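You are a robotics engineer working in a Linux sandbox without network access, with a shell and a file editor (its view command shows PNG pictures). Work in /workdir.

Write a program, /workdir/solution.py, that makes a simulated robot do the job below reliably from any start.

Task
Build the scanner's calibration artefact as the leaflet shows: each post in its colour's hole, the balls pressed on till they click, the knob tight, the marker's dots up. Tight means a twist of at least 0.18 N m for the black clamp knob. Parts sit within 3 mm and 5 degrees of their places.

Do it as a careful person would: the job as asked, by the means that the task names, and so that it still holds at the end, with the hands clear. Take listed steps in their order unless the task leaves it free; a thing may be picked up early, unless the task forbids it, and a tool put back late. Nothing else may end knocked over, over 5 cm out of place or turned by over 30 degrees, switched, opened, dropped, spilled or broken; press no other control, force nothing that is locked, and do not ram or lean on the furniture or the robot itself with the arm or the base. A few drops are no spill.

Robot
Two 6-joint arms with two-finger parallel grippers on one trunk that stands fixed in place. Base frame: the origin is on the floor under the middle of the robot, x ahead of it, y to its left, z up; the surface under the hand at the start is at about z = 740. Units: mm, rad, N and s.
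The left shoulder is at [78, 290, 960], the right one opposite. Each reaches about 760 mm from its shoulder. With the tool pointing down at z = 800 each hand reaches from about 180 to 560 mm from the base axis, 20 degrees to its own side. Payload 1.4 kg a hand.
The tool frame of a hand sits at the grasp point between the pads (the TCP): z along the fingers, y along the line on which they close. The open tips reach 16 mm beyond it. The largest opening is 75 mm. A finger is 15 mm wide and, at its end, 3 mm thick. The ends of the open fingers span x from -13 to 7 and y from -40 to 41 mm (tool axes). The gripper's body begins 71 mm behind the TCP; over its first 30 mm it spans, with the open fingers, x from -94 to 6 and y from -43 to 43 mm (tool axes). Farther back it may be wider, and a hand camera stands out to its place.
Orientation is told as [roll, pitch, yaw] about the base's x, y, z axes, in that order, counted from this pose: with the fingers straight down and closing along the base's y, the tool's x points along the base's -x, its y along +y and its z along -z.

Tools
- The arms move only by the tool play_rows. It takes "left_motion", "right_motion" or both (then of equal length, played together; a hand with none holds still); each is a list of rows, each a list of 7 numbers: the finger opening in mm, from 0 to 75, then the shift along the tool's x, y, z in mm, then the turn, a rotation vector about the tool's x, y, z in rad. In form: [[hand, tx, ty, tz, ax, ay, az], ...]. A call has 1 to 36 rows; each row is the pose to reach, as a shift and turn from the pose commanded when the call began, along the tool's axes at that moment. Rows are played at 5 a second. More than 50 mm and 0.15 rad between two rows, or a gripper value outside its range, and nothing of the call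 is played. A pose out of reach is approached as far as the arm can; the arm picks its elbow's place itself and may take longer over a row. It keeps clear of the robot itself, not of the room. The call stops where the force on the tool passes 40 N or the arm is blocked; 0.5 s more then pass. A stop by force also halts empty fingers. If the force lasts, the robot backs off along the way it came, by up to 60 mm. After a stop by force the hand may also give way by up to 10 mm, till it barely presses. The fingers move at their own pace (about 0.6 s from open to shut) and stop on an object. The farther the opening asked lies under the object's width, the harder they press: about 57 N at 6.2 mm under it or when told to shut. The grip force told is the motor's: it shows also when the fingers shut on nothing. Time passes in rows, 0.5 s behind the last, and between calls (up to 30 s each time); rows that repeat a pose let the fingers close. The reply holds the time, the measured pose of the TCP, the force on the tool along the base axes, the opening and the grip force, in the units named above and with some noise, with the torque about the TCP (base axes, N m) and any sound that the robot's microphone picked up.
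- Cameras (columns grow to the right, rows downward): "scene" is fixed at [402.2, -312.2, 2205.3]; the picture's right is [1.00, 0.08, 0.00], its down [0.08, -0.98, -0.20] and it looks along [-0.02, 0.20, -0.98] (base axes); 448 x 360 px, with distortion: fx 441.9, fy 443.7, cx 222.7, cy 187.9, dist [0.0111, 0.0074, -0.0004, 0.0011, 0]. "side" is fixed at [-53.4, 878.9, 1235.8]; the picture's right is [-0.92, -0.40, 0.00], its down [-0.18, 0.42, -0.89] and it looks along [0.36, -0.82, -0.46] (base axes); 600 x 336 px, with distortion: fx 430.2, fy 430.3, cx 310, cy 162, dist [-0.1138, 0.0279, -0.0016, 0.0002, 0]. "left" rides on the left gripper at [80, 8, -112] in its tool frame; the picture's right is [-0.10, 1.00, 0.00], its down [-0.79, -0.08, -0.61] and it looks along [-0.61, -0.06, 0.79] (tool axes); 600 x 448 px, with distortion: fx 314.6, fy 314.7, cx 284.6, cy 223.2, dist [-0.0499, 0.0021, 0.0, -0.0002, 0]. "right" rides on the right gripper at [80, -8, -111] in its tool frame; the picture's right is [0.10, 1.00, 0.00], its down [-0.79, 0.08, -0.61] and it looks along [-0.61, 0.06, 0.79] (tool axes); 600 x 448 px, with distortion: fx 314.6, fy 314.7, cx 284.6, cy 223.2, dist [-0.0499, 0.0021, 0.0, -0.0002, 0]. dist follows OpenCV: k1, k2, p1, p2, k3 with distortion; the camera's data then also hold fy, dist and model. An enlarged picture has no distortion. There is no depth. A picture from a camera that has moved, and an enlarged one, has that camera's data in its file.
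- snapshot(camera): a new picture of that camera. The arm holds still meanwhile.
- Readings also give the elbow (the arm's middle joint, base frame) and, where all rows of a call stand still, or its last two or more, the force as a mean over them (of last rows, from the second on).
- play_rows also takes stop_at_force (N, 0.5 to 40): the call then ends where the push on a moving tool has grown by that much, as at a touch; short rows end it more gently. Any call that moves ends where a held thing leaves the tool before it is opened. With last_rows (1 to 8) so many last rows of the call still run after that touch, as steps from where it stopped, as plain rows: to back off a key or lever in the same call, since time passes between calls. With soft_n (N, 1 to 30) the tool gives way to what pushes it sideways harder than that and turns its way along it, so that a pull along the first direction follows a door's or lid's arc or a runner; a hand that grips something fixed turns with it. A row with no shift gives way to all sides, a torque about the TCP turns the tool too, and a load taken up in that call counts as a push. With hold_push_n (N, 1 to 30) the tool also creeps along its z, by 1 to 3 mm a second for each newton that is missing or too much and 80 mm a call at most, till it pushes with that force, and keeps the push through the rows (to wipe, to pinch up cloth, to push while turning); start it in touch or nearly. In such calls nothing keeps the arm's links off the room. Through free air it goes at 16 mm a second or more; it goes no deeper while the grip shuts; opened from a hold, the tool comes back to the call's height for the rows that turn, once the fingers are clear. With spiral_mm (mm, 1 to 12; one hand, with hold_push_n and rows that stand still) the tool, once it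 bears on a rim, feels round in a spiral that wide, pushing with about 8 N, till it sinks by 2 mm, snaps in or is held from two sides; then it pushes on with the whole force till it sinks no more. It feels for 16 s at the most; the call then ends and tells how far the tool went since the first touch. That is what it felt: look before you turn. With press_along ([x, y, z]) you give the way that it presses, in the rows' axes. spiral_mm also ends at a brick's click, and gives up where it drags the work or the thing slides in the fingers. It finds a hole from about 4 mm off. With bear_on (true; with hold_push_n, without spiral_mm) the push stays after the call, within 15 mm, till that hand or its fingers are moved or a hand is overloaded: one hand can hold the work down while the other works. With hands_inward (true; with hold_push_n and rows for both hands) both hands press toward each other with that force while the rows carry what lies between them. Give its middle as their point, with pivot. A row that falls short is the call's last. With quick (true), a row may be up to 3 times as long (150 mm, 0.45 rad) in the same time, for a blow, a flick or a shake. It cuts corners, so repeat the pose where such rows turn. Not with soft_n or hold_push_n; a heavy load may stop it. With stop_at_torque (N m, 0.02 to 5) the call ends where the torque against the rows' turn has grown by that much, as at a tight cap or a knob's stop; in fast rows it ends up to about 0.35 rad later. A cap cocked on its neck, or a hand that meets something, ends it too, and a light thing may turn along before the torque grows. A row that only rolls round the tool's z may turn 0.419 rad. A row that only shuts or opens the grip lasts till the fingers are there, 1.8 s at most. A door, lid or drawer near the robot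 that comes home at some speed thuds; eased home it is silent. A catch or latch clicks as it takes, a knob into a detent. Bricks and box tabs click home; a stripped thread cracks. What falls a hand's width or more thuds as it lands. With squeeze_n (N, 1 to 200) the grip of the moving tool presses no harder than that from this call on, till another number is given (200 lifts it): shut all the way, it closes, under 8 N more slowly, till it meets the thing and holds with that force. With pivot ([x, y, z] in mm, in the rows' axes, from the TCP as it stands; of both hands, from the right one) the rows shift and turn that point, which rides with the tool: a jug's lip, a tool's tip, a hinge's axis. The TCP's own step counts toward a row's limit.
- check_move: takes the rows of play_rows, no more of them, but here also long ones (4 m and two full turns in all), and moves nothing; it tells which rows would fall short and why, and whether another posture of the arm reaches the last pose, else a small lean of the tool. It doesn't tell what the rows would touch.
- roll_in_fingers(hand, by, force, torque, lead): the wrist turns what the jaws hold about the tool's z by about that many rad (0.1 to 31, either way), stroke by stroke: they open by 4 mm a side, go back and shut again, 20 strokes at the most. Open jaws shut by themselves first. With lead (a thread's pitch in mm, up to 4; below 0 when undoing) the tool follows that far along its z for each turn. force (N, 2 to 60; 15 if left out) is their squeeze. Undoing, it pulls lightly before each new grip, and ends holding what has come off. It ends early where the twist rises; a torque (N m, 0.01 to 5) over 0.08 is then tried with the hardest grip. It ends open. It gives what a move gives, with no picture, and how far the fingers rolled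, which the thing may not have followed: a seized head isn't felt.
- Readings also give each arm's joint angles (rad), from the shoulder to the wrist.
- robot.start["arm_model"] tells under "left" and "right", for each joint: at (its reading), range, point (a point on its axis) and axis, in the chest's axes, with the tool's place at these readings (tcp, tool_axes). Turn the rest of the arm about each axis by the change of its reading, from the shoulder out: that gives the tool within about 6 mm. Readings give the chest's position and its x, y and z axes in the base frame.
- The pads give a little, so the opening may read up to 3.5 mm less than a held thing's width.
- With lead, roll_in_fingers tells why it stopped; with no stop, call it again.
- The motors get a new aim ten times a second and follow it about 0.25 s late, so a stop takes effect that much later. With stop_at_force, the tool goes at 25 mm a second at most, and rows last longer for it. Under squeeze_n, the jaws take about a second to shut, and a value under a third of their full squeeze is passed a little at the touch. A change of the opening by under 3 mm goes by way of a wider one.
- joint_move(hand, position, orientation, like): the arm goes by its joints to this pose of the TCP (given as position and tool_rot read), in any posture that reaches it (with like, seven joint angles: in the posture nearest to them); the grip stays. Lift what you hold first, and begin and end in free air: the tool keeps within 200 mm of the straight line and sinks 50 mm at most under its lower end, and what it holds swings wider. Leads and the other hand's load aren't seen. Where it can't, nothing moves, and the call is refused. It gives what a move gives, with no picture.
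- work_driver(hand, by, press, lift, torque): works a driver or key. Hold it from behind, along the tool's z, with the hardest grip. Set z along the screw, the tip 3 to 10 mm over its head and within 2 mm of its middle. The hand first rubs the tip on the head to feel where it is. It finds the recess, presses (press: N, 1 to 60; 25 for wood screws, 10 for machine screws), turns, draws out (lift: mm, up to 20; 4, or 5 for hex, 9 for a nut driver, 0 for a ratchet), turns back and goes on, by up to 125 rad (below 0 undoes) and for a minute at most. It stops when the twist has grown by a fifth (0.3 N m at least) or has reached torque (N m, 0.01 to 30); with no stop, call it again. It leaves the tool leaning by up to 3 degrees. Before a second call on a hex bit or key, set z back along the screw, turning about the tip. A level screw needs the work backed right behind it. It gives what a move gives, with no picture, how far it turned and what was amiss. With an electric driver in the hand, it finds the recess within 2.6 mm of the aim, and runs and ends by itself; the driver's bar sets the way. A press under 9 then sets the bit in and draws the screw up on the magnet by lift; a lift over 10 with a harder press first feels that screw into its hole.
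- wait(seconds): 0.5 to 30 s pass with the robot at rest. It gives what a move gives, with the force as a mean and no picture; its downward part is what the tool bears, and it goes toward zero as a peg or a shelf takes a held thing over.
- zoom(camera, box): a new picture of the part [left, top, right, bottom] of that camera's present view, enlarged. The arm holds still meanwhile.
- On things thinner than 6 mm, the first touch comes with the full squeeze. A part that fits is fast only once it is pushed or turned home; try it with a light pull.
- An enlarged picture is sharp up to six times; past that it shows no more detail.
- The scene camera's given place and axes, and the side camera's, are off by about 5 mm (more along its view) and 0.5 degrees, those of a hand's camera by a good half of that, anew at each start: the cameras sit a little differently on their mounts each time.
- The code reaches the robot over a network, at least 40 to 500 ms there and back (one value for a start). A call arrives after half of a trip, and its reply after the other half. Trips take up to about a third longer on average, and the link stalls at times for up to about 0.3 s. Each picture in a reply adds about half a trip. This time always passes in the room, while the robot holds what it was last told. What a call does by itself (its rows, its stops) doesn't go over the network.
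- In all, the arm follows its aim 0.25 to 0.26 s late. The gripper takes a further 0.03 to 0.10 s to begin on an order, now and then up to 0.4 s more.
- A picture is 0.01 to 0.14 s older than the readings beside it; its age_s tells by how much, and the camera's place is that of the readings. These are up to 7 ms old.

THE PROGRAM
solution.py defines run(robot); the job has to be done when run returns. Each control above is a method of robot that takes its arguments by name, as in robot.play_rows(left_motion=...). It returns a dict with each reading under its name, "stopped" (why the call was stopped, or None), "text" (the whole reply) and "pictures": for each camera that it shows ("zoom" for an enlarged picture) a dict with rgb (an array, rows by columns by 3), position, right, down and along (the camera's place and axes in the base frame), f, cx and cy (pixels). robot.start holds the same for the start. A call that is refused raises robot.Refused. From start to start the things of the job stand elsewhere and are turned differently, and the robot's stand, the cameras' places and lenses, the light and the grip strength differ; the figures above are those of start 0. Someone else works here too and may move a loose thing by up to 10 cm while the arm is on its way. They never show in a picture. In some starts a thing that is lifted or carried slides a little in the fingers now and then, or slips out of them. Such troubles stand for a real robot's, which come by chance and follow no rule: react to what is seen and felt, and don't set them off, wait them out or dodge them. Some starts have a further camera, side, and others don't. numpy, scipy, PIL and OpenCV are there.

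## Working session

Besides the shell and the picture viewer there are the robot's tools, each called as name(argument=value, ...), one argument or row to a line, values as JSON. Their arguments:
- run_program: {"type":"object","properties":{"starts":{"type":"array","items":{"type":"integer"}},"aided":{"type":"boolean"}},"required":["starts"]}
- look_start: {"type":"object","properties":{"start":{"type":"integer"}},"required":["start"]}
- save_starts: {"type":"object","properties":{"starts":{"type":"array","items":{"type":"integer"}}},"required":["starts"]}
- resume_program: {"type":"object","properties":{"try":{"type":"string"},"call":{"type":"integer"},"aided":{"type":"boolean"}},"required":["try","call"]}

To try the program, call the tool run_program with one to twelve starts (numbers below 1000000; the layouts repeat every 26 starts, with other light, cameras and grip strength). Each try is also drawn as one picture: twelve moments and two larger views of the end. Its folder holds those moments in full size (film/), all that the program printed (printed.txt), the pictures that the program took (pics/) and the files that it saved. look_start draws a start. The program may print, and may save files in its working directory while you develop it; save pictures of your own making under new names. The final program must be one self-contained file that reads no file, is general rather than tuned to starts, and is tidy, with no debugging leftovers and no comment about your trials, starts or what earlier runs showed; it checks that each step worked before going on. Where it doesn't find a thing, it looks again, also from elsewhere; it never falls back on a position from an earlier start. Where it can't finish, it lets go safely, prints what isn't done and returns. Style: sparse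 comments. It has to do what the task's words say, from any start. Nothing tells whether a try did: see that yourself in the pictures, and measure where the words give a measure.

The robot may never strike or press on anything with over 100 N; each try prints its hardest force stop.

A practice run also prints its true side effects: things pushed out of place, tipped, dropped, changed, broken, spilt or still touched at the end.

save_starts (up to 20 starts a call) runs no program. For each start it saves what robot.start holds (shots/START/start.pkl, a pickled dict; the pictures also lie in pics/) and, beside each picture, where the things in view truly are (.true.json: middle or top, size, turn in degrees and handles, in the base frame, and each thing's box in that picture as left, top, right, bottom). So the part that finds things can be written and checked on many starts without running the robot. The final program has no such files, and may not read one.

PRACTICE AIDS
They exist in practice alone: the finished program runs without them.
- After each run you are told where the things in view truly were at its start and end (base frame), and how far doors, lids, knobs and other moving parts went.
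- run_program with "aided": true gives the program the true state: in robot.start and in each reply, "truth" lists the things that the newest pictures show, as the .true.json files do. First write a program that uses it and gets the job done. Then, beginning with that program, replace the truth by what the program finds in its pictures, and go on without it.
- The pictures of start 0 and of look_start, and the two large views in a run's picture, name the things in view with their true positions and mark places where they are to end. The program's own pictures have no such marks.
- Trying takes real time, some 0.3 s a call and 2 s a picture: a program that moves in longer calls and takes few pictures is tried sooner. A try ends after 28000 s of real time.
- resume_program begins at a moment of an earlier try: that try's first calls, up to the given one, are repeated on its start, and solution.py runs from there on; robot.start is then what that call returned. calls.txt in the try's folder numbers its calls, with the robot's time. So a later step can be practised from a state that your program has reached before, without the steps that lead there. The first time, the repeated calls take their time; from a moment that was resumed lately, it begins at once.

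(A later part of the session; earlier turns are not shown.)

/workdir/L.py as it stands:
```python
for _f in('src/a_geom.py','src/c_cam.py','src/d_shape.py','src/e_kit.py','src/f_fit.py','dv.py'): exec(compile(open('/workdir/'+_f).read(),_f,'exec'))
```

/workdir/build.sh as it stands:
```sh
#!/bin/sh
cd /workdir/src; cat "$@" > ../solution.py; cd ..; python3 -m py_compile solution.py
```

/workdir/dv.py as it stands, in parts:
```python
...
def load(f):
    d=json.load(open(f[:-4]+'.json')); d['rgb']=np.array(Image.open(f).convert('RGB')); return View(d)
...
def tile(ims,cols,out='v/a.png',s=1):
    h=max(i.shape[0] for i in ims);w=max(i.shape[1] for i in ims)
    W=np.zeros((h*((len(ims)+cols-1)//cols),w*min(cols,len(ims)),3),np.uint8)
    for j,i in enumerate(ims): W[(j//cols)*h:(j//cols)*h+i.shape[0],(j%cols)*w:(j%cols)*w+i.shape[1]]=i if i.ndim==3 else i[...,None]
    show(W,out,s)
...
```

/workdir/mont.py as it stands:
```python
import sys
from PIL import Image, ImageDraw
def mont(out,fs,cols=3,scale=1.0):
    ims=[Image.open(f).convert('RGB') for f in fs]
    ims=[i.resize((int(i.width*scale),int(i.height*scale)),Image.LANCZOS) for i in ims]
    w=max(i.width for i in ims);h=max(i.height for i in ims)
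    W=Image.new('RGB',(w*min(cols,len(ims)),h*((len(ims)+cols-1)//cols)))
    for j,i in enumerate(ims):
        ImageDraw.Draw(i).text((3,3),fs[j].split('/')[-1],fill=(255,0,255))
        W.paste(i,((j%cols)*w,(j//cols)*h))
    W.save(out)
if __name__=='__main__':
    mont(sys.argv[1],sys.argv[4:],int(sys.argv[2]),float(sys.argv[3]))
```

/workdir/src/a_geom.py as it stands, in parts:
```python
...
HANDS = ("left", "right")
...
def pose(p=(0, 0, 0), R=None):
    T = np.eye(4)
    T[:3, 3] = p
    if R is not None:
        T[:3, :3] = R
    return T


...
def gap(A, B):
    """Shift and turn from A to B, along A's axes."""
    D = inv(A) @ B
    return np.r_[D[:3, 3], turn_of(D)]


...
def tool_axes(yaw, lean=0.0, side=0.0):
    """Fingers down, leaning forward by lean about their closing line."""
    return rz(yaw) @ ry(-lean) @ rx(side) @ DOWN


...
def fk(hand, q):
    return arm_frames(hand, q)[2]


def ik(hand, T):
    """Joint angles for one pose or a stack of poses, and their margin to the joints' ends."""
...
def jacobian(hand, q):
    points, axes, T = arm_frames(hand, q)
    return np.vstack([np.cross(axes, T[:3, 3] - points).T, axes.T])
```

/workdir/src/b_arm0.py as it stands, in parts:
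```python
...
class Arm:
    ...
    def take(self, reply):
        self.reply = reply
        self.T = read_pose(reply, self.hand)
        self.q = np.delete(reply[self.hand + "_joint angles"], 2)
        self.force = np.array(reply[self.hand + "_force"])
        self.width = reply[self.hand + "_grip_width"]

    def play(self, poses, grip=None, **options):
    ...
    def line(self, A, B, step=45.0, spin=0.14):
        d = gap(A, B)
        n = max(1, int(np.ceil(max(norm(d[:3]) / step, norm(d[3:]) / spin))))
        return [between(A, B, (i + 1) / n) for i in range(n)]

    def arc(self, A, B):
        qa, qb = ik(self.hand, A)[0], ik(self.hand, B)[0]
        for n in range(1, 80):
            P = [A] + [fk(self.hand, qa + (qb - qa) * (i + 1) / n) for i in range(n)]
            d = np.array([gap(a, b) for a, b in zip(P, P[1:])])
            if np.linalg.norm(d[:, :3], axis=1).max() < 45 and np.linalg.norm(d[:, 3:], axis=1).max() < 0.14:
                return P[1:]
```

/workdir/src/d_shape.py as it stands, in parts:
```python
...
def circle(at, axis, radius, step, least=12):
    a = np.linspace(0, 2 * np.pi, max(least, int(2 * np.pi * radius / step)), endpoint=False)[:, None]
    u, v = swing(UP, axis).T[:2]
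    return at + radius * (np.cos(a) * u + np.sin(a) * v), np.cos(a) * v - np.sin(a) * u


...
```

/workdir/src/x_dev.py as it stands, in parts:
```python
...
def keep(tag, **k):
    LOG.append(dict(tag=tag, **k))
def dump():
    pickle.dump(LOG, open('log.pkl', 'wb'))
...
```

View /workdir/v/a.png

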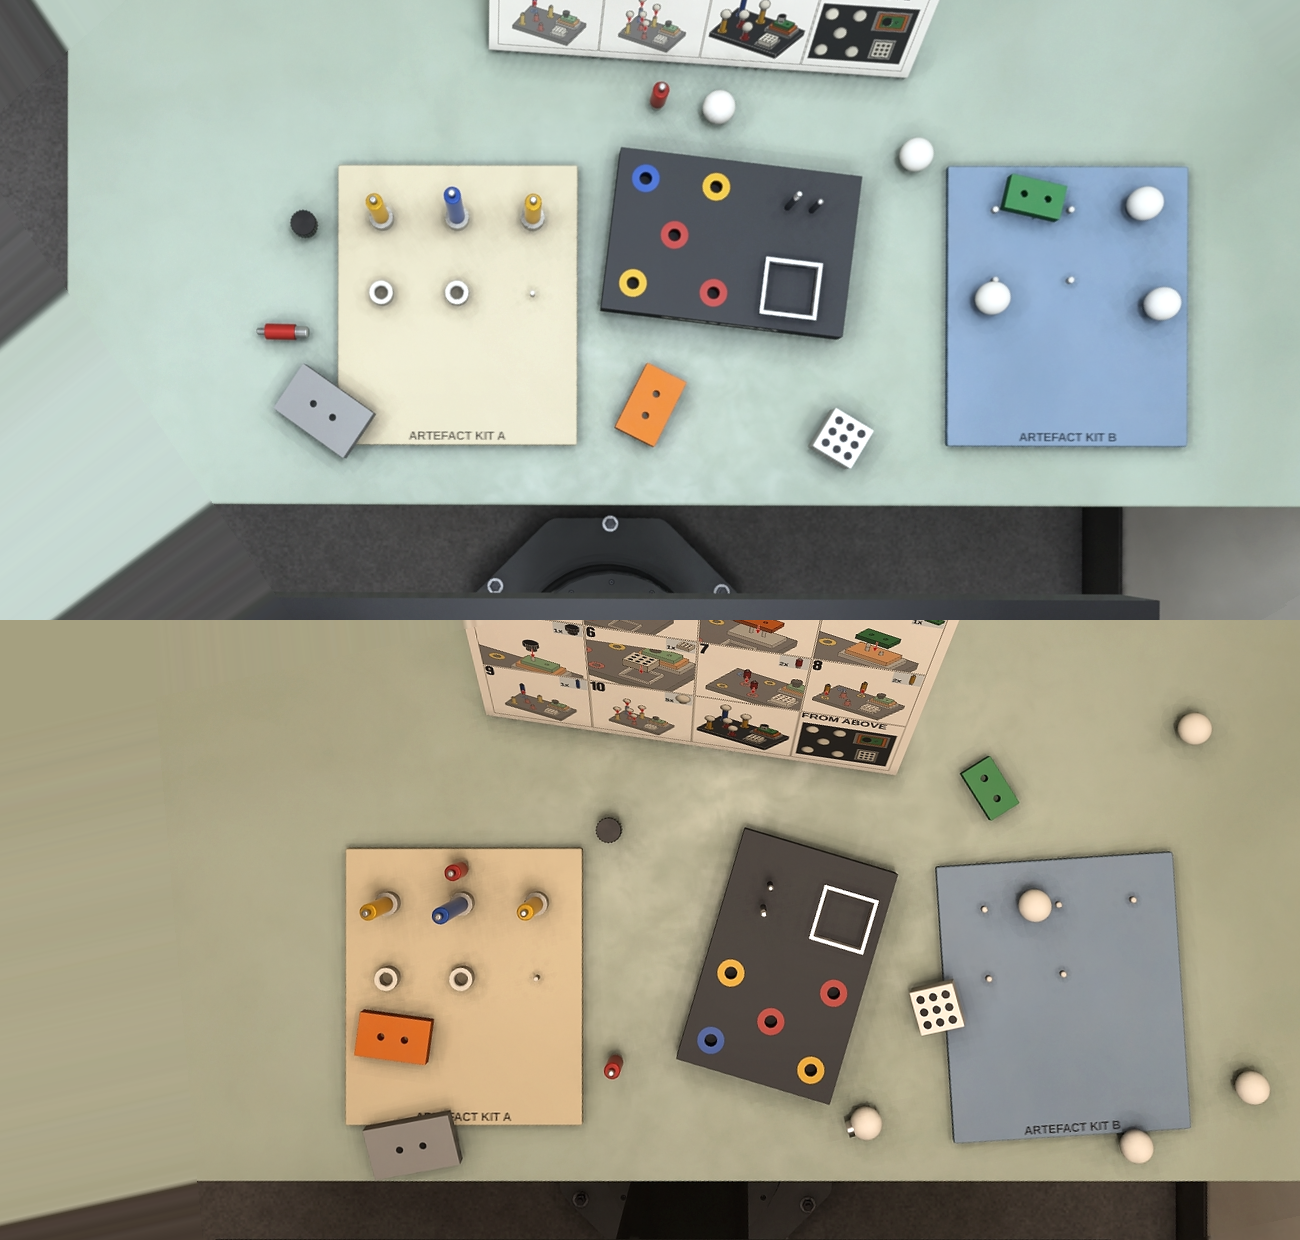

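```bash
cd /workdir && cat > t2.py <<'E'
exec(open('L.py').read())
for run in ('007_start3','007_start5'):
  L=pickle.load(open(f'runs/{run}/log.pkl','rb'))
  for h in HANDS:
    R=[l for l in L if l['tag']=='cal' and l['hand']==h]
    lag=np.array([l['qc']-l['q'] for l in R])
    tau=np.array([jacobian(h,l['q']).T@np.r_[np.array(l['reply'][h+'_force'])/1000,l['reply'][h+'_torque']] for l in R])
    print(run,h)
    for j in range(6):
        A=np.c_[lag[:,j],np.ones(len(R))]; x=np.linalg.lstsq(A,tau[:,j],rcond=None)[0]
        dq=np.array([l['dq'][j] for l in R])
        print(j,'k',x.round(2),'res',(tau[:,j]-A@x).std().round(3),'lag+',np.sort(np.degrees(lag[dq>0.06,j])),'lag-',np.sort(np.degrees(lag[dq<-0.06,j])))
print(R[0]['reply'])
E
python3 t2.py
```

```text
007_start3 left
0 k [-46.52   0.03] res 0.355 lag+ [-0.13  0.1   0.19  0.37  0.46  0.54] lag- [-0.5  -0.38 -0.33 -0.32 -0.26 -0.13]
1 k [31.75  0.51] res 0.357 lag+ [0.77 1.   1.12 1.22 1.24 1.32 1.35 1.53] lag- [-2.21 -1.85 -1.84 -1.81 -1.77 -1.72 -1.58 -1.46]
2 k [-153.49   -0.01] res 0.886 lag+ [0.06 0.47 0.47 0.49 0.75 0.75 1.05 1.15 1.38] lag- [-1.62 -1.07 -0.97 -0.88 -0.86 -0.72 -0.7  -0.57]
3 k [60.02  0.33] res 1.812 lag+ [0.46 0.59 0.71 0.71 0.72 0.75 1.21] lag- [-1.15 -0.93 -0.9  -0.9  -0.8  -0.63 -0.55 -0.45 -0.33]
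4 k [ 2.96 -0.01] res 0.123 lag+ [0.39 0.59 0.64 0.67 0.67 0.67 0.98] lag- [-0.97 -0.88 -0.81 -0.77 -0.7  -0.69 -0.57]
5 k [-17.96  -0.02] res 0.246 lag+ [0.53 0.54 0.55 0.64 0.71 0.73 0.76 0.81 0.83 0.95] lag- [-1.08 -0.85 -0.82 -0.76 -0.72 -0.71 -0.65 -0.4 ]
007_start3 right
0 k [-31.35  -0.05] res 0.387 lag+ [0.11 0.16 0.28 0.37 0.39 0.47 0.51 0.56] lag- [-0.46 -0.45 -0.42 -0.41 -0.3  -0.24 -0.18 -0.13]
1 k [43.23  0.35] res 0.443 lag+ [1.   1.09 1.35 1.44 1.81 1.85] lag- [-2.26 -2.01 -2.   -1.82 -1.76 -1.56]
2 k [-150.33   -0.21] res 1.032 lag+ [0.69 0.69 0.76 0.79 0.84 0.86 0.88 0.96 1.02 1.08 1.46] lag- [-1.87 -1.85 -1.   -0.87 -0.84 -0.59 -0.44]
3 k [46.19 -0.33] res 2.228 lag+ [0.49 0.59 0.64 0.75 0.8  0.88 1.04] lag- [-1.45 -1.35 -1.14 -0.91 -0.81 -0.75 -0.68 -0.62]
4 k [2.26 0.01] res 0.124 lag+ [0.53 0.56 0.58 0.59 0.65 0.65 0.76 0.84] lag- [-0.93 -0.77 -0.7  -0.67 -0.64 -0.63 -0.58 -0.55 -0.5 ]
5 k [-5.75 -0.07] res 0.389 lag+ [0.73 0.74 0.79 0.82 0.83 0.89 0.92 0.96 1.31] lag- [-1.22 -1.   -0.95 -0.94 -0.91 -0.87 -0.86 -0.81 -0.6 ]
007_start5 left
0 k [-54.06  -0.04] res 0.296 lag+ [-0.15  0.25  0.25  0.32  0.32  0.44] lag- [-0.59 -0.56 -0.43 -0.42 -0.37 -0.32 -0.19]
1 k [25.52  0.53] res 0.664 lag+ [1.02 1.26 1.3  1.43 1.46 1.58 1.69 1.72] lag- [-2.41 -1.94 -1.79 -1.73 -1.34 -1.25]
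2 k [-122.57    0.03] res 1.431 lag+ [-0.15  0.27  0.42  0.67  0.74  0.83  1.34] lag- [-1.69 -1.44 -1.14 -1.07 -1.06 -0.96 -0.95 -0.85 -0.73 -0.59]
3 k [14.73  0.59] res 1.899 lag+ [0.27 0.56 0.6  0.65 0.67 0.77 0.86 1.06 1.07 1.51] lag- [-1.22 -0.84 -0.84 -0.8  -0.8  -0.46 -0.41 -0.37]
4 k [ 0.66 -0.05] res 0.129 lag+ [0.7  0.76 0.81 0.86 0.95 1.05 1.07] lag- [-1.12 -0.76 -0.73 -0.73 -0.67 -0.65 -0.58 -0.39]
5 k [-13.9   -0.05] res 0.321 lag+ [0.65 0.65 0.65 0.74 0.75 0.75 0.82 0.9  0.93] lag- [-0.96 -0.91 -0.9  -0.8  -0.78 -0.68 -0.68 -0.54 -0.49]
007_start5 right
0 k [-54.13  -0.02] res 0.475 lag+ [0.21 0.22 0.36 0.37 0.43 0.47 0.52 0.57] lag- [-0.55 -0.5  -0.49 -0.46 -0.46 -0.44 -0.29 -0.21]
1 k [21.51  0.39] res 0.729 lag+ [0.91 1.18 1.18 1.21 1.29 1.42 1.47 1.52] lag- [-2.2  -2.09 -2.08 -2.05 -1.85 -1.7  -1.66]
2 k [-132.26    0.25] res 1.234 lag+ [0.45 0.53 0.79 0.83 0.85 0.94 1.04 1.04 1.18] lag- [-1.25 -1.23 -1.22 -1.1  -1.05 -0.64 -0.64 -0.33]
3 k [83.22  0.32] res 1.672 lag+ [0.12 0.13 0.25 0.42 0.6  0.97 1.03 1.11] lag- [-1.4  -0.97 -0.96 -0.9  -0.69 -0.53 -0.46 -0.44 -0.28]
4 k [3.19 0.05] res 0.162 lag+ [0.58 0.63 0.66 0.8  0.84 0.86 0.87 1.08 1.11] lag- [-1.28 -1.16 -1.12 -1.02 -0.98 -0.97 -0.77 -0.72 -0.69]
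5 k [-8.82 -0.04] res 0.321 lag+ [0.57 0.68 0.74 0.74 0.81 0.85 0.9  0.93 0.95] lag- [-1.28 -1.22 -1.03 -0.95 -0.9  -0.89 -0.89 -0.86 -0.79]
{'stopped': None, 'text': "time_s: 5.6\nleft_position: [120.0, 452.6, 991.5]\nleft_tool_rot: [0.007, 0.01, 1.204]\nleft_force: [1.9, 2.3, 1.6]\nleft_mean force: [3.12, 2.32, 2.3]\nleft_torque: [-0.05, 0.07, 0.06]\nleft_grip_width: 75.2\nleft_grasp_force: 0.1\nleft_joint angles: [-1.192, -0.234, 0.0, 1.988, 1.4, 1.578, 0.012]\nleft_elbow: [46.6, 262.7, 1216.4]\nright_position: [334.5, 9.8, 859.1]\nright_tool_rot: [0.026, -0.524, 0.618]\nright_force: [0.1, -0.8, 2.6]\nright_mean force: [0.31, -0.29, 2.72]\nright_torque: [0.02, 0.17, -0.04]\nright_grip_width: 75.1\nright_grasp_force: 0.1\nright_joint angles: [0.862, 0.347, 0.0, 1.953, 0.325, 1.665, 0.211]\nright_elbow: [131.8, -218.2, 1207.8]\nright joints allow a turn about the tool's z of: [1.92, -2.269]\nchest position: [0.1, 0.1, 960.0]\nchest axes: [[1.0, 0.0, 0.0], [0.0, 1.0, 0.0], [0.0, 0.0, 1.0]]", 'time_s': 5.6, 'left_position': [120.0, 452.6, 991.5], 'left_tool_rot': [0.007, 0.01, 1.204], 'left_force': [1.9, 2.3, 1.6], 'left_mean force': [3.12, 2.32, 2.3], 'left_torque': [-0.05, 0.07, 0.06], 'left_grip_width': 75.2, 'left_grasp_force': 0.1, 'left_joint angles': [-1.192, -0.234, 0.0, 1.988, 1.4, 1.578, 0.012], 'left_elbow': [46.6, 262.7, 1216.4], 'right_position': [334.5, 9.8, 859.1], 'right_tool_rot': [0.026, -0.524, 0.618], 'right_force': [0.1, -0.8, 2.6], 'right_mean force': [0.31, -0.29, 2.72], 'right_torque': [0.02, 0.17, -0.04], 'right_grip_width': 75.1, 'right_grasp_force': 0.1, 'right_joint angles': [0.862, 0.347, 0.0, 1.953, 0.325, 1.665, 0.211], 'right_elbow': [131.8, -218.2, 1207.8], "right joints allow a turn about the tool's z of": [1.92, -2.269], 'chest position':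 [0.1, 0.1, 960.0], 'chest axes': [[1.0, 0.0, 0.0], [0.0, 1.0, 0.0], [0.0, 0.0, 1.0]], 'truth': [{'name': 'artefact base', 'centre': [426.0, 20.0, 775.0], 'size': [240.0, 160.0, 70.0], 'yaw': -81.0, 'tilt': 0, 'foot_top_z': [740.0, 810.0]}, {'name': 'long post', 'centre': [482.0, 305.0, 796.0], 'size': [16.0, 16.0, 96.0], 'yaw': -90.0, 'tilt': 0, 'foot_top_z': [748.0, 844.0]}, {'name': 'medium post', 'centre': [482.0, 380.0, 785.0], 'size': [16.0, 16.0, 74.0], 'yaw': -90.0, 'tilt': 0, 'foot_top_z': [748.0, 822.0]}, {'name': 'short post', 'centre': [585.0, 174.0, 766.0], 'size': [16.0, 16.0, 52.0], 'yaw': 163.0, 'tilt': 0, 'foot_top_z': [740.0, 792.0]}, {'name': 'medium post', 'centre': [482.0, 230.0, 785.0], 'size': [16.0, 16.0, 74.0], 'yaw': -90.0, 'tilt': 0, 'foot_top_z': [748.0, 822.0]}, {'name': 'short post', 'centre': [631.0, 365.0, 766.0], 'size': [16.0, 16.0, 52.0], 'yaw': 25.0, 'tilt': 0, 'foot_top_z': [740.0, 792.0]}, {'name': 'large step block', 'centre': [260.0, 198.0, 754.0], 'size': [88.0, 54.0, 12.0], 'yaw': 152.0, 'tilt': 0, 'foot_top_z': [748.0, 760.0]}, {'name': 'medium step block', 'centre': [250.0, -130.0, 746.0], 'size': [72.0, 44.0, 12.0], 'yaw': -81.0, 'tilt': 0, 'foot_top_z': [740.0, 752.0]}, {'name': 'small step block', 'centre': [501.0, -183.0, 754.0], 'size': [56.0, 34.0, 12.0], 'yaw': -136.0, 'tilt': 15, 'foot_top_z': [740.0, 768.0]}, {'name': 'dot marker block', 'centre': [335.0, -486.0, 751.0], 'size': [44.0, 44.0, 22.0], 'yaw': 22.0, 'tilt': 0, 'foot_top_z': [740.0, 762.0]}, {'name': 'reference ball', 'centre': [242.0, 89.0, 758.0], 'size': [31.0, 32.0, 36.0], 'yaw': -33.0, 'tilt': 0, 'foot_top_z': [740.0, 776.0]}, {'name': 'reference ball', 'centre': [565.0, -76.0, 758.0], 'size': [31.0, 32.0, 36.0], 'yaw': -104.0, 'tilt': 0, 'foot_top_z':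 [740.0, 776.0]}, {'name': 'reference ball', 'centre': [221.0, -266.0, 758.0], 'size': [31.0, 32.0, 36.0], 'yaw': -145.0, 'tilt': 0, 'foot_top_z': [740.0, 776.0]}, {'name': 'reference ball', 'centre': [328.0, -152.0, 758.0], 'size': [31.0, 32.0, 36.0], 'yaw': 97.0, 'tilt': 0, 'foot_top_z': [740.0, 776.0]}, {'name': 'reference ball', 'centre': [467.0, -299.0, 766.0], 'size': [31.0, 32.0, 36.0], 'yaw': -26.0, 'tilt': 0, 'foot_top_z': [748.0, 784.0]}, {'name': 'black clamp knob', 'centre': [344.0, 472.0, 752.0], 'size': [26.0, 26.0, 25.0], 'yaw': 62.0, 'tilt': 0, 'foot_top_z': [740.0, 765.0]}]}
```

```bash
cd /workdir && cat > src/e5.py <<'E'

def run(robot):
    A = {h: Arm(robot, h) for h in HANDS}
    q0 = {'left': ik('left', pose([400, 250, 880], tool_axes(-0.3, 0.3)))[0], 'right': ik('right', pose([560, -200, 880], tool_axes(0.9, 0.45)))[0]}
    for h, a in A.items():
        a.play(a.arc(a.aim, fk(h, q0[h])) + [fk(h, q0[h])] * 3)
    def both(dqs, tag):
        rows = {}
        for h, a in A.items():
            rows[h + '_motion'] = [[75.0, *map(float, gap(a.aim, fk(h, q0[h] + dq)))] for dq in dqs]
            a.aim = fk(h, q0[h] + dqs[-1])
        r = robot.play_rows(**rows)
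        for h, a in A.items():
            a.take(r); keep(tag, hand=h, t=r['time_s'], qc=q0[h] + dqs[-1], q=a.q, T=a.T, F=np.r_[r[h + '_force'], r[h + '_torque']], q0=q0[h])
    sg = np.radians([1, 1, -1, 1, 1, 1])
    both([-3 * sg] * 3, 'a')
    x = -3
    for d in [0.2] * 24 + [0] * 3 + [-0.2] * 24 + [0] * 3:
        x += d; both([x * sg], 'slow')
    for d in [3.2, 0, 0, 0.1, 0.1, 0.1, 0.5, 0, 0, -3.2, 0, 0, -0.1, -0.1, -0.1, -0.5, 0, 0]:
        x += d; both([x * sg], 'jump')
    for d in [4, 0, 0, -4, 0, 0]:
        both([(x + d * k) * sg for k in (0.5, 0.7, 0.85, 0.95, 1, 1)] if d else [x * sg], 'ramp'); x += d
    r = robot.check_move(left_motion=[[75, 0, 0, 0, 0, 0, 0], [75, -600, 0, 0, 0, 0, 0]]); print(r['text'])
    dump()
E
./build.sh a_geom.py c_cam.py b_arm0.py x_dev.py e5.py
```

```text
(no output)
```

run_program(
  starts=[3,5],
  aided=true,
)

```text
start 3: the program ran to its end; ended at 71 s after 82 calls; force stops 0; side effects: none; picture: runs/008_start3/film.png
truly, at the start (base frame, mm): artefact base middle [425.0, -23.0, 775.0], turned -90.0 degrees; long post middle [441.0, 277.0, 796.0], turned -88.0 degrees; medium post middle [438.0, 352.0, 785.0], turned -88.0 degrees; short post middle [186.0, 206.0, 766.0], turned 76.0 degrees; medium post middle [444.0, 202.0, 785.0], turned -88.0 degrees; short post middle [590.0, 349.0, 766.0], turned 77.0 degrees; large step block middle [525.0, 273.0, 751.0], turned 20.0 degrees; medium step block middle [215.0, 74.0, 746.0], turned 151.0 degrees; small step block middle [289.0, -484.0, 746.0], turned 149.0 degrees; dot marker block middle [217.0, -104.0, 751.0], turned 169.0 degrees; reference ball middle [388.0, -250.0, 766.0], turned 174.0 degrees; reference ball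 middle [562.0, -432.0, 758.0], turned 8.0 degrees; reference ball middle [317.0, -241.0, 766.0], turned 73.0 degrees; reference ball middle [370.0, -166.0, 755.0], turned -44.0 degrees; reference ball middle [271.0, -18.0, 758.0], turned 175.0 degrees; black clamp knob middle [415.0, 460.0, 752.0], turned 38.0 degrees
truly, at the end (base frame, mm): artefact base middle [425.0, -23.0, 775.0], turned -90.0 degrees; long post middle [441.0, 277.0, 796.0], turned -88.0 degrees; medium post middle [438.0, 352.0, 785.0], turned -88.0 degrees; short post middle [186.0, 206.0, 766.0], turned 76.0 degrees; medium post middle [444.0, 202.0, 785.0], turned -88.0 degrees; short post middle [590.0, 349.0, 766.0], turned 77.0 degrees; large step block middle [525.0, 273.0, 751.0], turned 20.0 degrees; medium step block middle [215.0, 74.0, 746.0], turned 151.0 degrees; dot marker block middle [217.0, -104.0, 751.0], turned 169.0 degrees; reference ball middle [388.0, -250.0, 766.0], turned 174.0 degrees; reference ball middle [562.0, -432.0, 758.0], turned 8.0 degrees; reference ball middle [317.0, -241.0, 766.0], turned 73.0 degrees; reference ball middle [370.0, -166.0, 755.0], turned -44.0 degrees; reference ball middle [271.0, -18.0, 758.0], turned 175.0 degrees; black clamp knob middle [415.0, 460.0, 752.0], turned 38.0 degrees; parts board middle [356.0, 274.0, 750.0], turned -88.0 degrees
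left hand would fall short: row 2 (row 2: the arm can't take that pose from this posture; short by 406.0 mm and 0.0 rad; no clear posture reaches the last pose from here)

start 5: the program ran to its end; ended at 81 s after 82 calls; force stops 0; side effects: none; picture: runs/008_start5/film.png
truly, at the start (base frame, mm): artefact base middle [426.0, 20.0, 775.0], turned -81.0 degrees; long post middle [482.0, 305.0, 796.0], turned -90.0 degrees; medium post middle [482.0, 380.0, 785.0], turned -90.0 degrees; short post middle [585.0, 174.0, 766.0], turned 163.0 degrees; medium post middle [482.0, 230.0, 785.0], turned -90.0 degrees; short post middle [631.0, 365.0, 766.0], turned 25.0 degrees; large step block middle [260.0, 198.0, 754.0], turned 152.0 degrees; medium step block middle [250.0, -130.0, 746.0], turned -81.0 degrees; small step block middle [501.0, -183.0, 754.0], turned -136.0 degrees; dot marker block middle [335.0, -486.0, 751.0], turned 22.0 degrees; reference ball middle [242.0, 89.0, 758.0], turned -33.0 degrees; reference ball middle [565.0, -76.0, 758.0], turned -104.0 degrees; reference ball middle [221.0, -266.0, 758.0], turned -145.0 degrees; reference ball middle [328.0, -152.0, 758.0], turned 97.0 degrees; reference ball middle [467.0, -299.0, 766.0], turned -26.0 degrees; black clamp knob middle [344.0, 472.0, 752.0], turned 62.0 degrees
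truly, at the end (base frame, mm): artefact base middle [426.0, 20.0, 775.0], turned -81.0 degrees; long post middle [482.0, 305.0, 796.0], turned -90.0 degrees; medium post middle [482.0, 380.0, 785.0], turned -90.0 degrees; short post middle [585.0, 174.0, 766.0], turned 163.0 degrees; medium post middle [482.0, 230.0, 785.0], turned -90.0 degrees; short post middle [631.0, 365.0, 766.0], turned 25.0 degrees; large step block middle [260.0, 198.0, 754.0], turned 152.0 degrees; medium step block middle [250.0, -130.0, 746.0], turned -81.0 degrees; small step block middle [501.0, -183.0, 754.0], turned -136.0 degrees; dot marker block middle [335.0, -486.0, 751.0], turned 22.0 degrees; reference ball middle [242.0, 89.0, 758.0], turned -33.0 degrees; reference ball middle [565.0, -76.0, 758.0], turned -104.0 degrees; reference ball middle [221.0, -266.0, 758.0], turned -145.0 degrees; reference ball middle [328.0, -152.0, 758.0], turned 97.0 degrees; reference ball middle [467.0, -299.0, 766.0], turned -26.0 degrees; black clamp knob middle [344.0, 472.0, 752.0], turned 62.0 degrees
left hand would fall short: row 2 (row 2: the arm can't take that pose from this posture; short by 405.0 mm and 0.0 rad; no clear posture reaches the last pose from here)
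```

```bash
cd /workdir && cat >> dv.py <<'E'
COL=[(220,0,0),(0,140,0),(0,0,255),(200,120,0),(160,0,160),(0,160,160),(90,90,90)]
def plot(series,w=420,h=260,title='',dots=True):
    im=np.full((h,w,3),255,np.uint8); S=[np.c_[np.arange(len(s)),s] if np.ndim(s)==1 else np.asarray(s) for s in series]
    a=np.vstack(S); lo,hi=a.min(0),a.max(0); hi=np.maximum(hi,lo+1e-6)
    f=lambda p:np.c_[40+(p[:,0]-lo[0])/(hi[0]-lo[0])*(w-50),h-20-(p[:,1]-lo[1])/(hi[1]-lo[1])*(h-40)].round().astype(np.int32)
    for y in np.linspace(lo[1],hi[1],5):
        v=f(np.array([[lo[0],y]]))[0,1]; cv2.line(im,(40,v),(w,v),(220,220,220)); cv2.putText(im,'%.3g'%y,(0,v+4),0,.35,(0,0,0))
    for x in np.linspace(lo[0],hi[0],5):
        u=f(np.array([[x,lo[1]]]))[0,0]; cv2.line(im,(u,20),(u,h-20),(220,220,220)); cv2.putText(im,'%.3g'%x,(u-14,h-5),0,.35,(0,0,0))
    for s,c in zip(S,COL*5):
        P=f(s); cv2.polylines(im,[P],False,c,1,cv2.LINE_AA)
        if dots:
            for p in P: cv2.circle(im,tuple(p),1,c,-1)
    cv2.putText(im,title,(45,13),0,.45,(0,0,0)); return im
E
cat > t3.py <<'E'
exec(open('L.py').read())
ims=[]
D=[[l for l in pickle.load(open(f'runs/{run}/log.pkl','rb')) if l['hand']==h] for run in ('008_start3','008_start5') for h in HANDS]
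for j in range(6):
    ims.append(plot([np.degrees([l['qc'][j]-l['q'][j] for l in R]) for R in D],title=f'lag {j}',w=500))
    ims.append(plot([np.degrees([l['q'][j]-l['q0'][j] for l in R]) for R in D],title=f'q {j}',w=500))
    ims.append(plot([np.array([(jacobian(l['hand'],l['q']).T@(l['F']*[.001,.001,.001,1,1,1]))[j] for l in R]) for R in D],title=f'tau {j}',w=500))
tile(ims,3)
E
python3 t3.py
```

```text
(no output)
```

View /workdir/v/a.png

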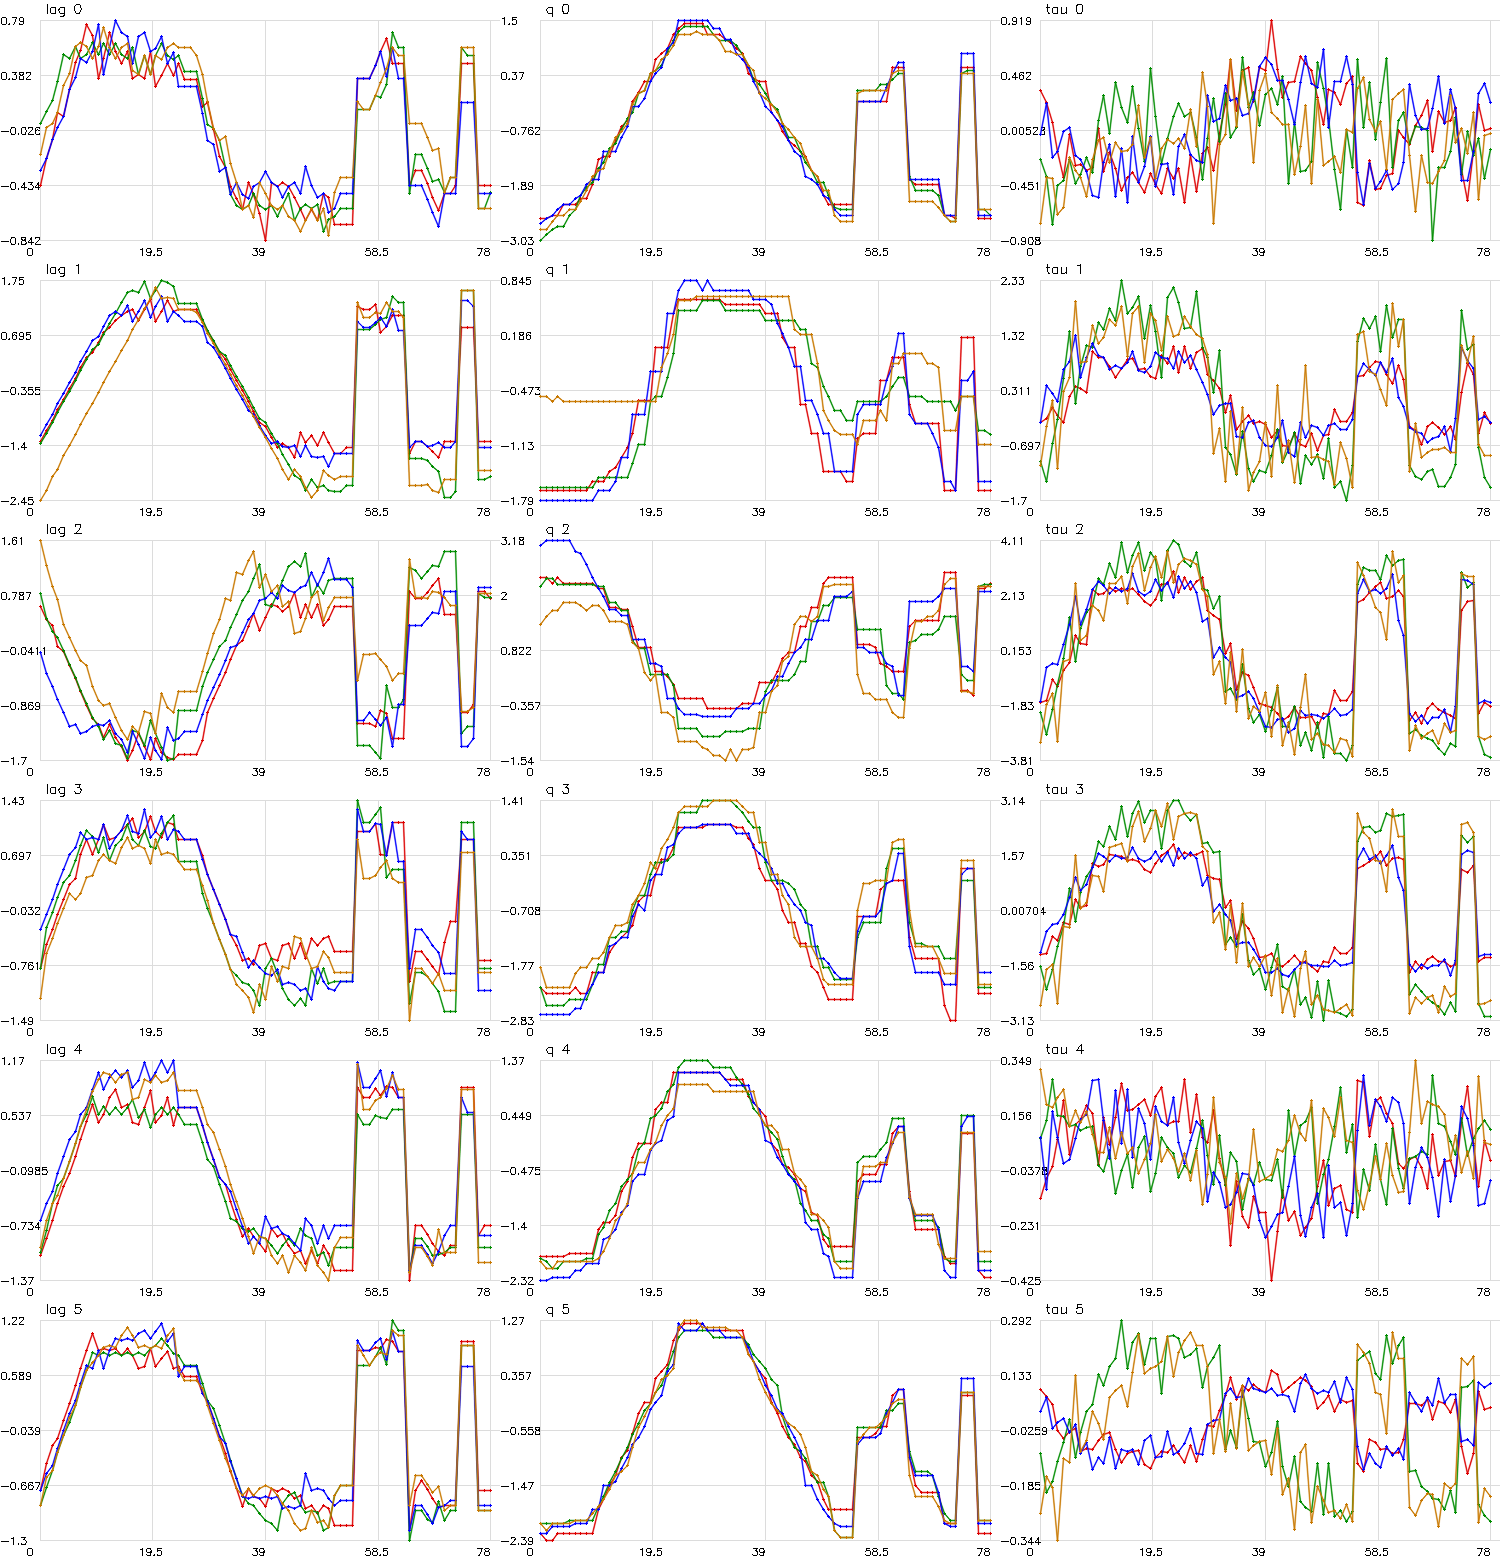

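```bash
cd /workdir && cat m10.py; cat runs/006_start14/pics/003_zoom.json; cat runs/006_start14/pics/053_left.json; cat runs/006_start14/calls.txt | head -12 | cut -c1-200; python3 mont.py v/a.png 3 0.8 runs/006_start14/pics/0{03,08,13,18,23,26}_zoom.png
```

```text
exec(open('L.py').read())
def mount(h): return pose([80,8*SIDE[h],-111.6],Rotation.from_euler('xyz',[-37.78,0,90+5.6*SIDE[h]],degrees=True).as_matrix())
Z=(16,4,-10,-28,-43)
def make(back,yin,**k):
    s=[]
    for sg in(-1,1):
        for i in range(len(Z)-1):
            c=[(x,sg*(yin+y),Z[j]) for j in(i,i+1) for x in(k[f'f{j}'],back) for y in(0,k[f't{j}'])]
            s.append(Hull(c,'dark',[(0,4),(3,7)]))
    return Shape(s)
par=dict(back=6,yin=37.5,f0=-6,f1=-12,f2=-21,f3=-33,f4=-45,t0=3,t1=4.5,t2=7,t3=14,t4=20.5)
data=[]
for i in range(20):
    for h in HANDS:
        data.append([pic(f'shots/{i}/pics/000_{h}.png'),None,(),inv(mount(h))])
fix=dict(back=par.pop('back'),yin=par.pop('yin'))
par=refine(lambda **k:make(**fix,**k),par,data,[1.7]*3+[.004]*3,rounds=4)
off=np.array([gap(d[3],d[1])*[1,1,1,57,57,57] for d in data]); print(off[::2].mean(0),off[1::2].mean(0),off.std(0))
sh=make(**fix,**par)
tile([draw(d[0],[(sh,d[1],(),(255,0,255))],s=3)[480:1000,300:1400] for d in data[:4]],2,s=0.8)
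{"position": [358.6, 375.7, 950.2], "right": [-0.119, 0.9928, 0.009], "down": [0.8344, 0.0951, 0.543], "along": [0.5383, 0.0721, -0.8397], "f": 920.6, "cx": 316.6, "cy": 456.0, "age_s": 0.025}{"position": [403.3, 379.3, 902.3], "right": [0.9939, -0.0551, 0.0965], "down": [-0.0933, 0.0582, 0.9939], "along": [-0.0604, -0.9968, 0.0526], "f": 314.6, "cx": 284.6, "cy": 223.2, "fy": 314.7, "dist": [-0.0499, 0.0021, 0.0, -0.0002, 0], "model": "radial", "age_s": 0.029}1 2.1 s play_rows
2 3.6 s play_rows
3 4.0 s zoom
4 5.6 s play_rows
5 8.5 s play_rows
6 10.0 s play_rows
7 10.3 s zoom
8 12.0 s play_rows
9 14.1 s play_rows
10 15.5 s play_rows
11 15.9 s zoom
12 17.6 s play_rows
```

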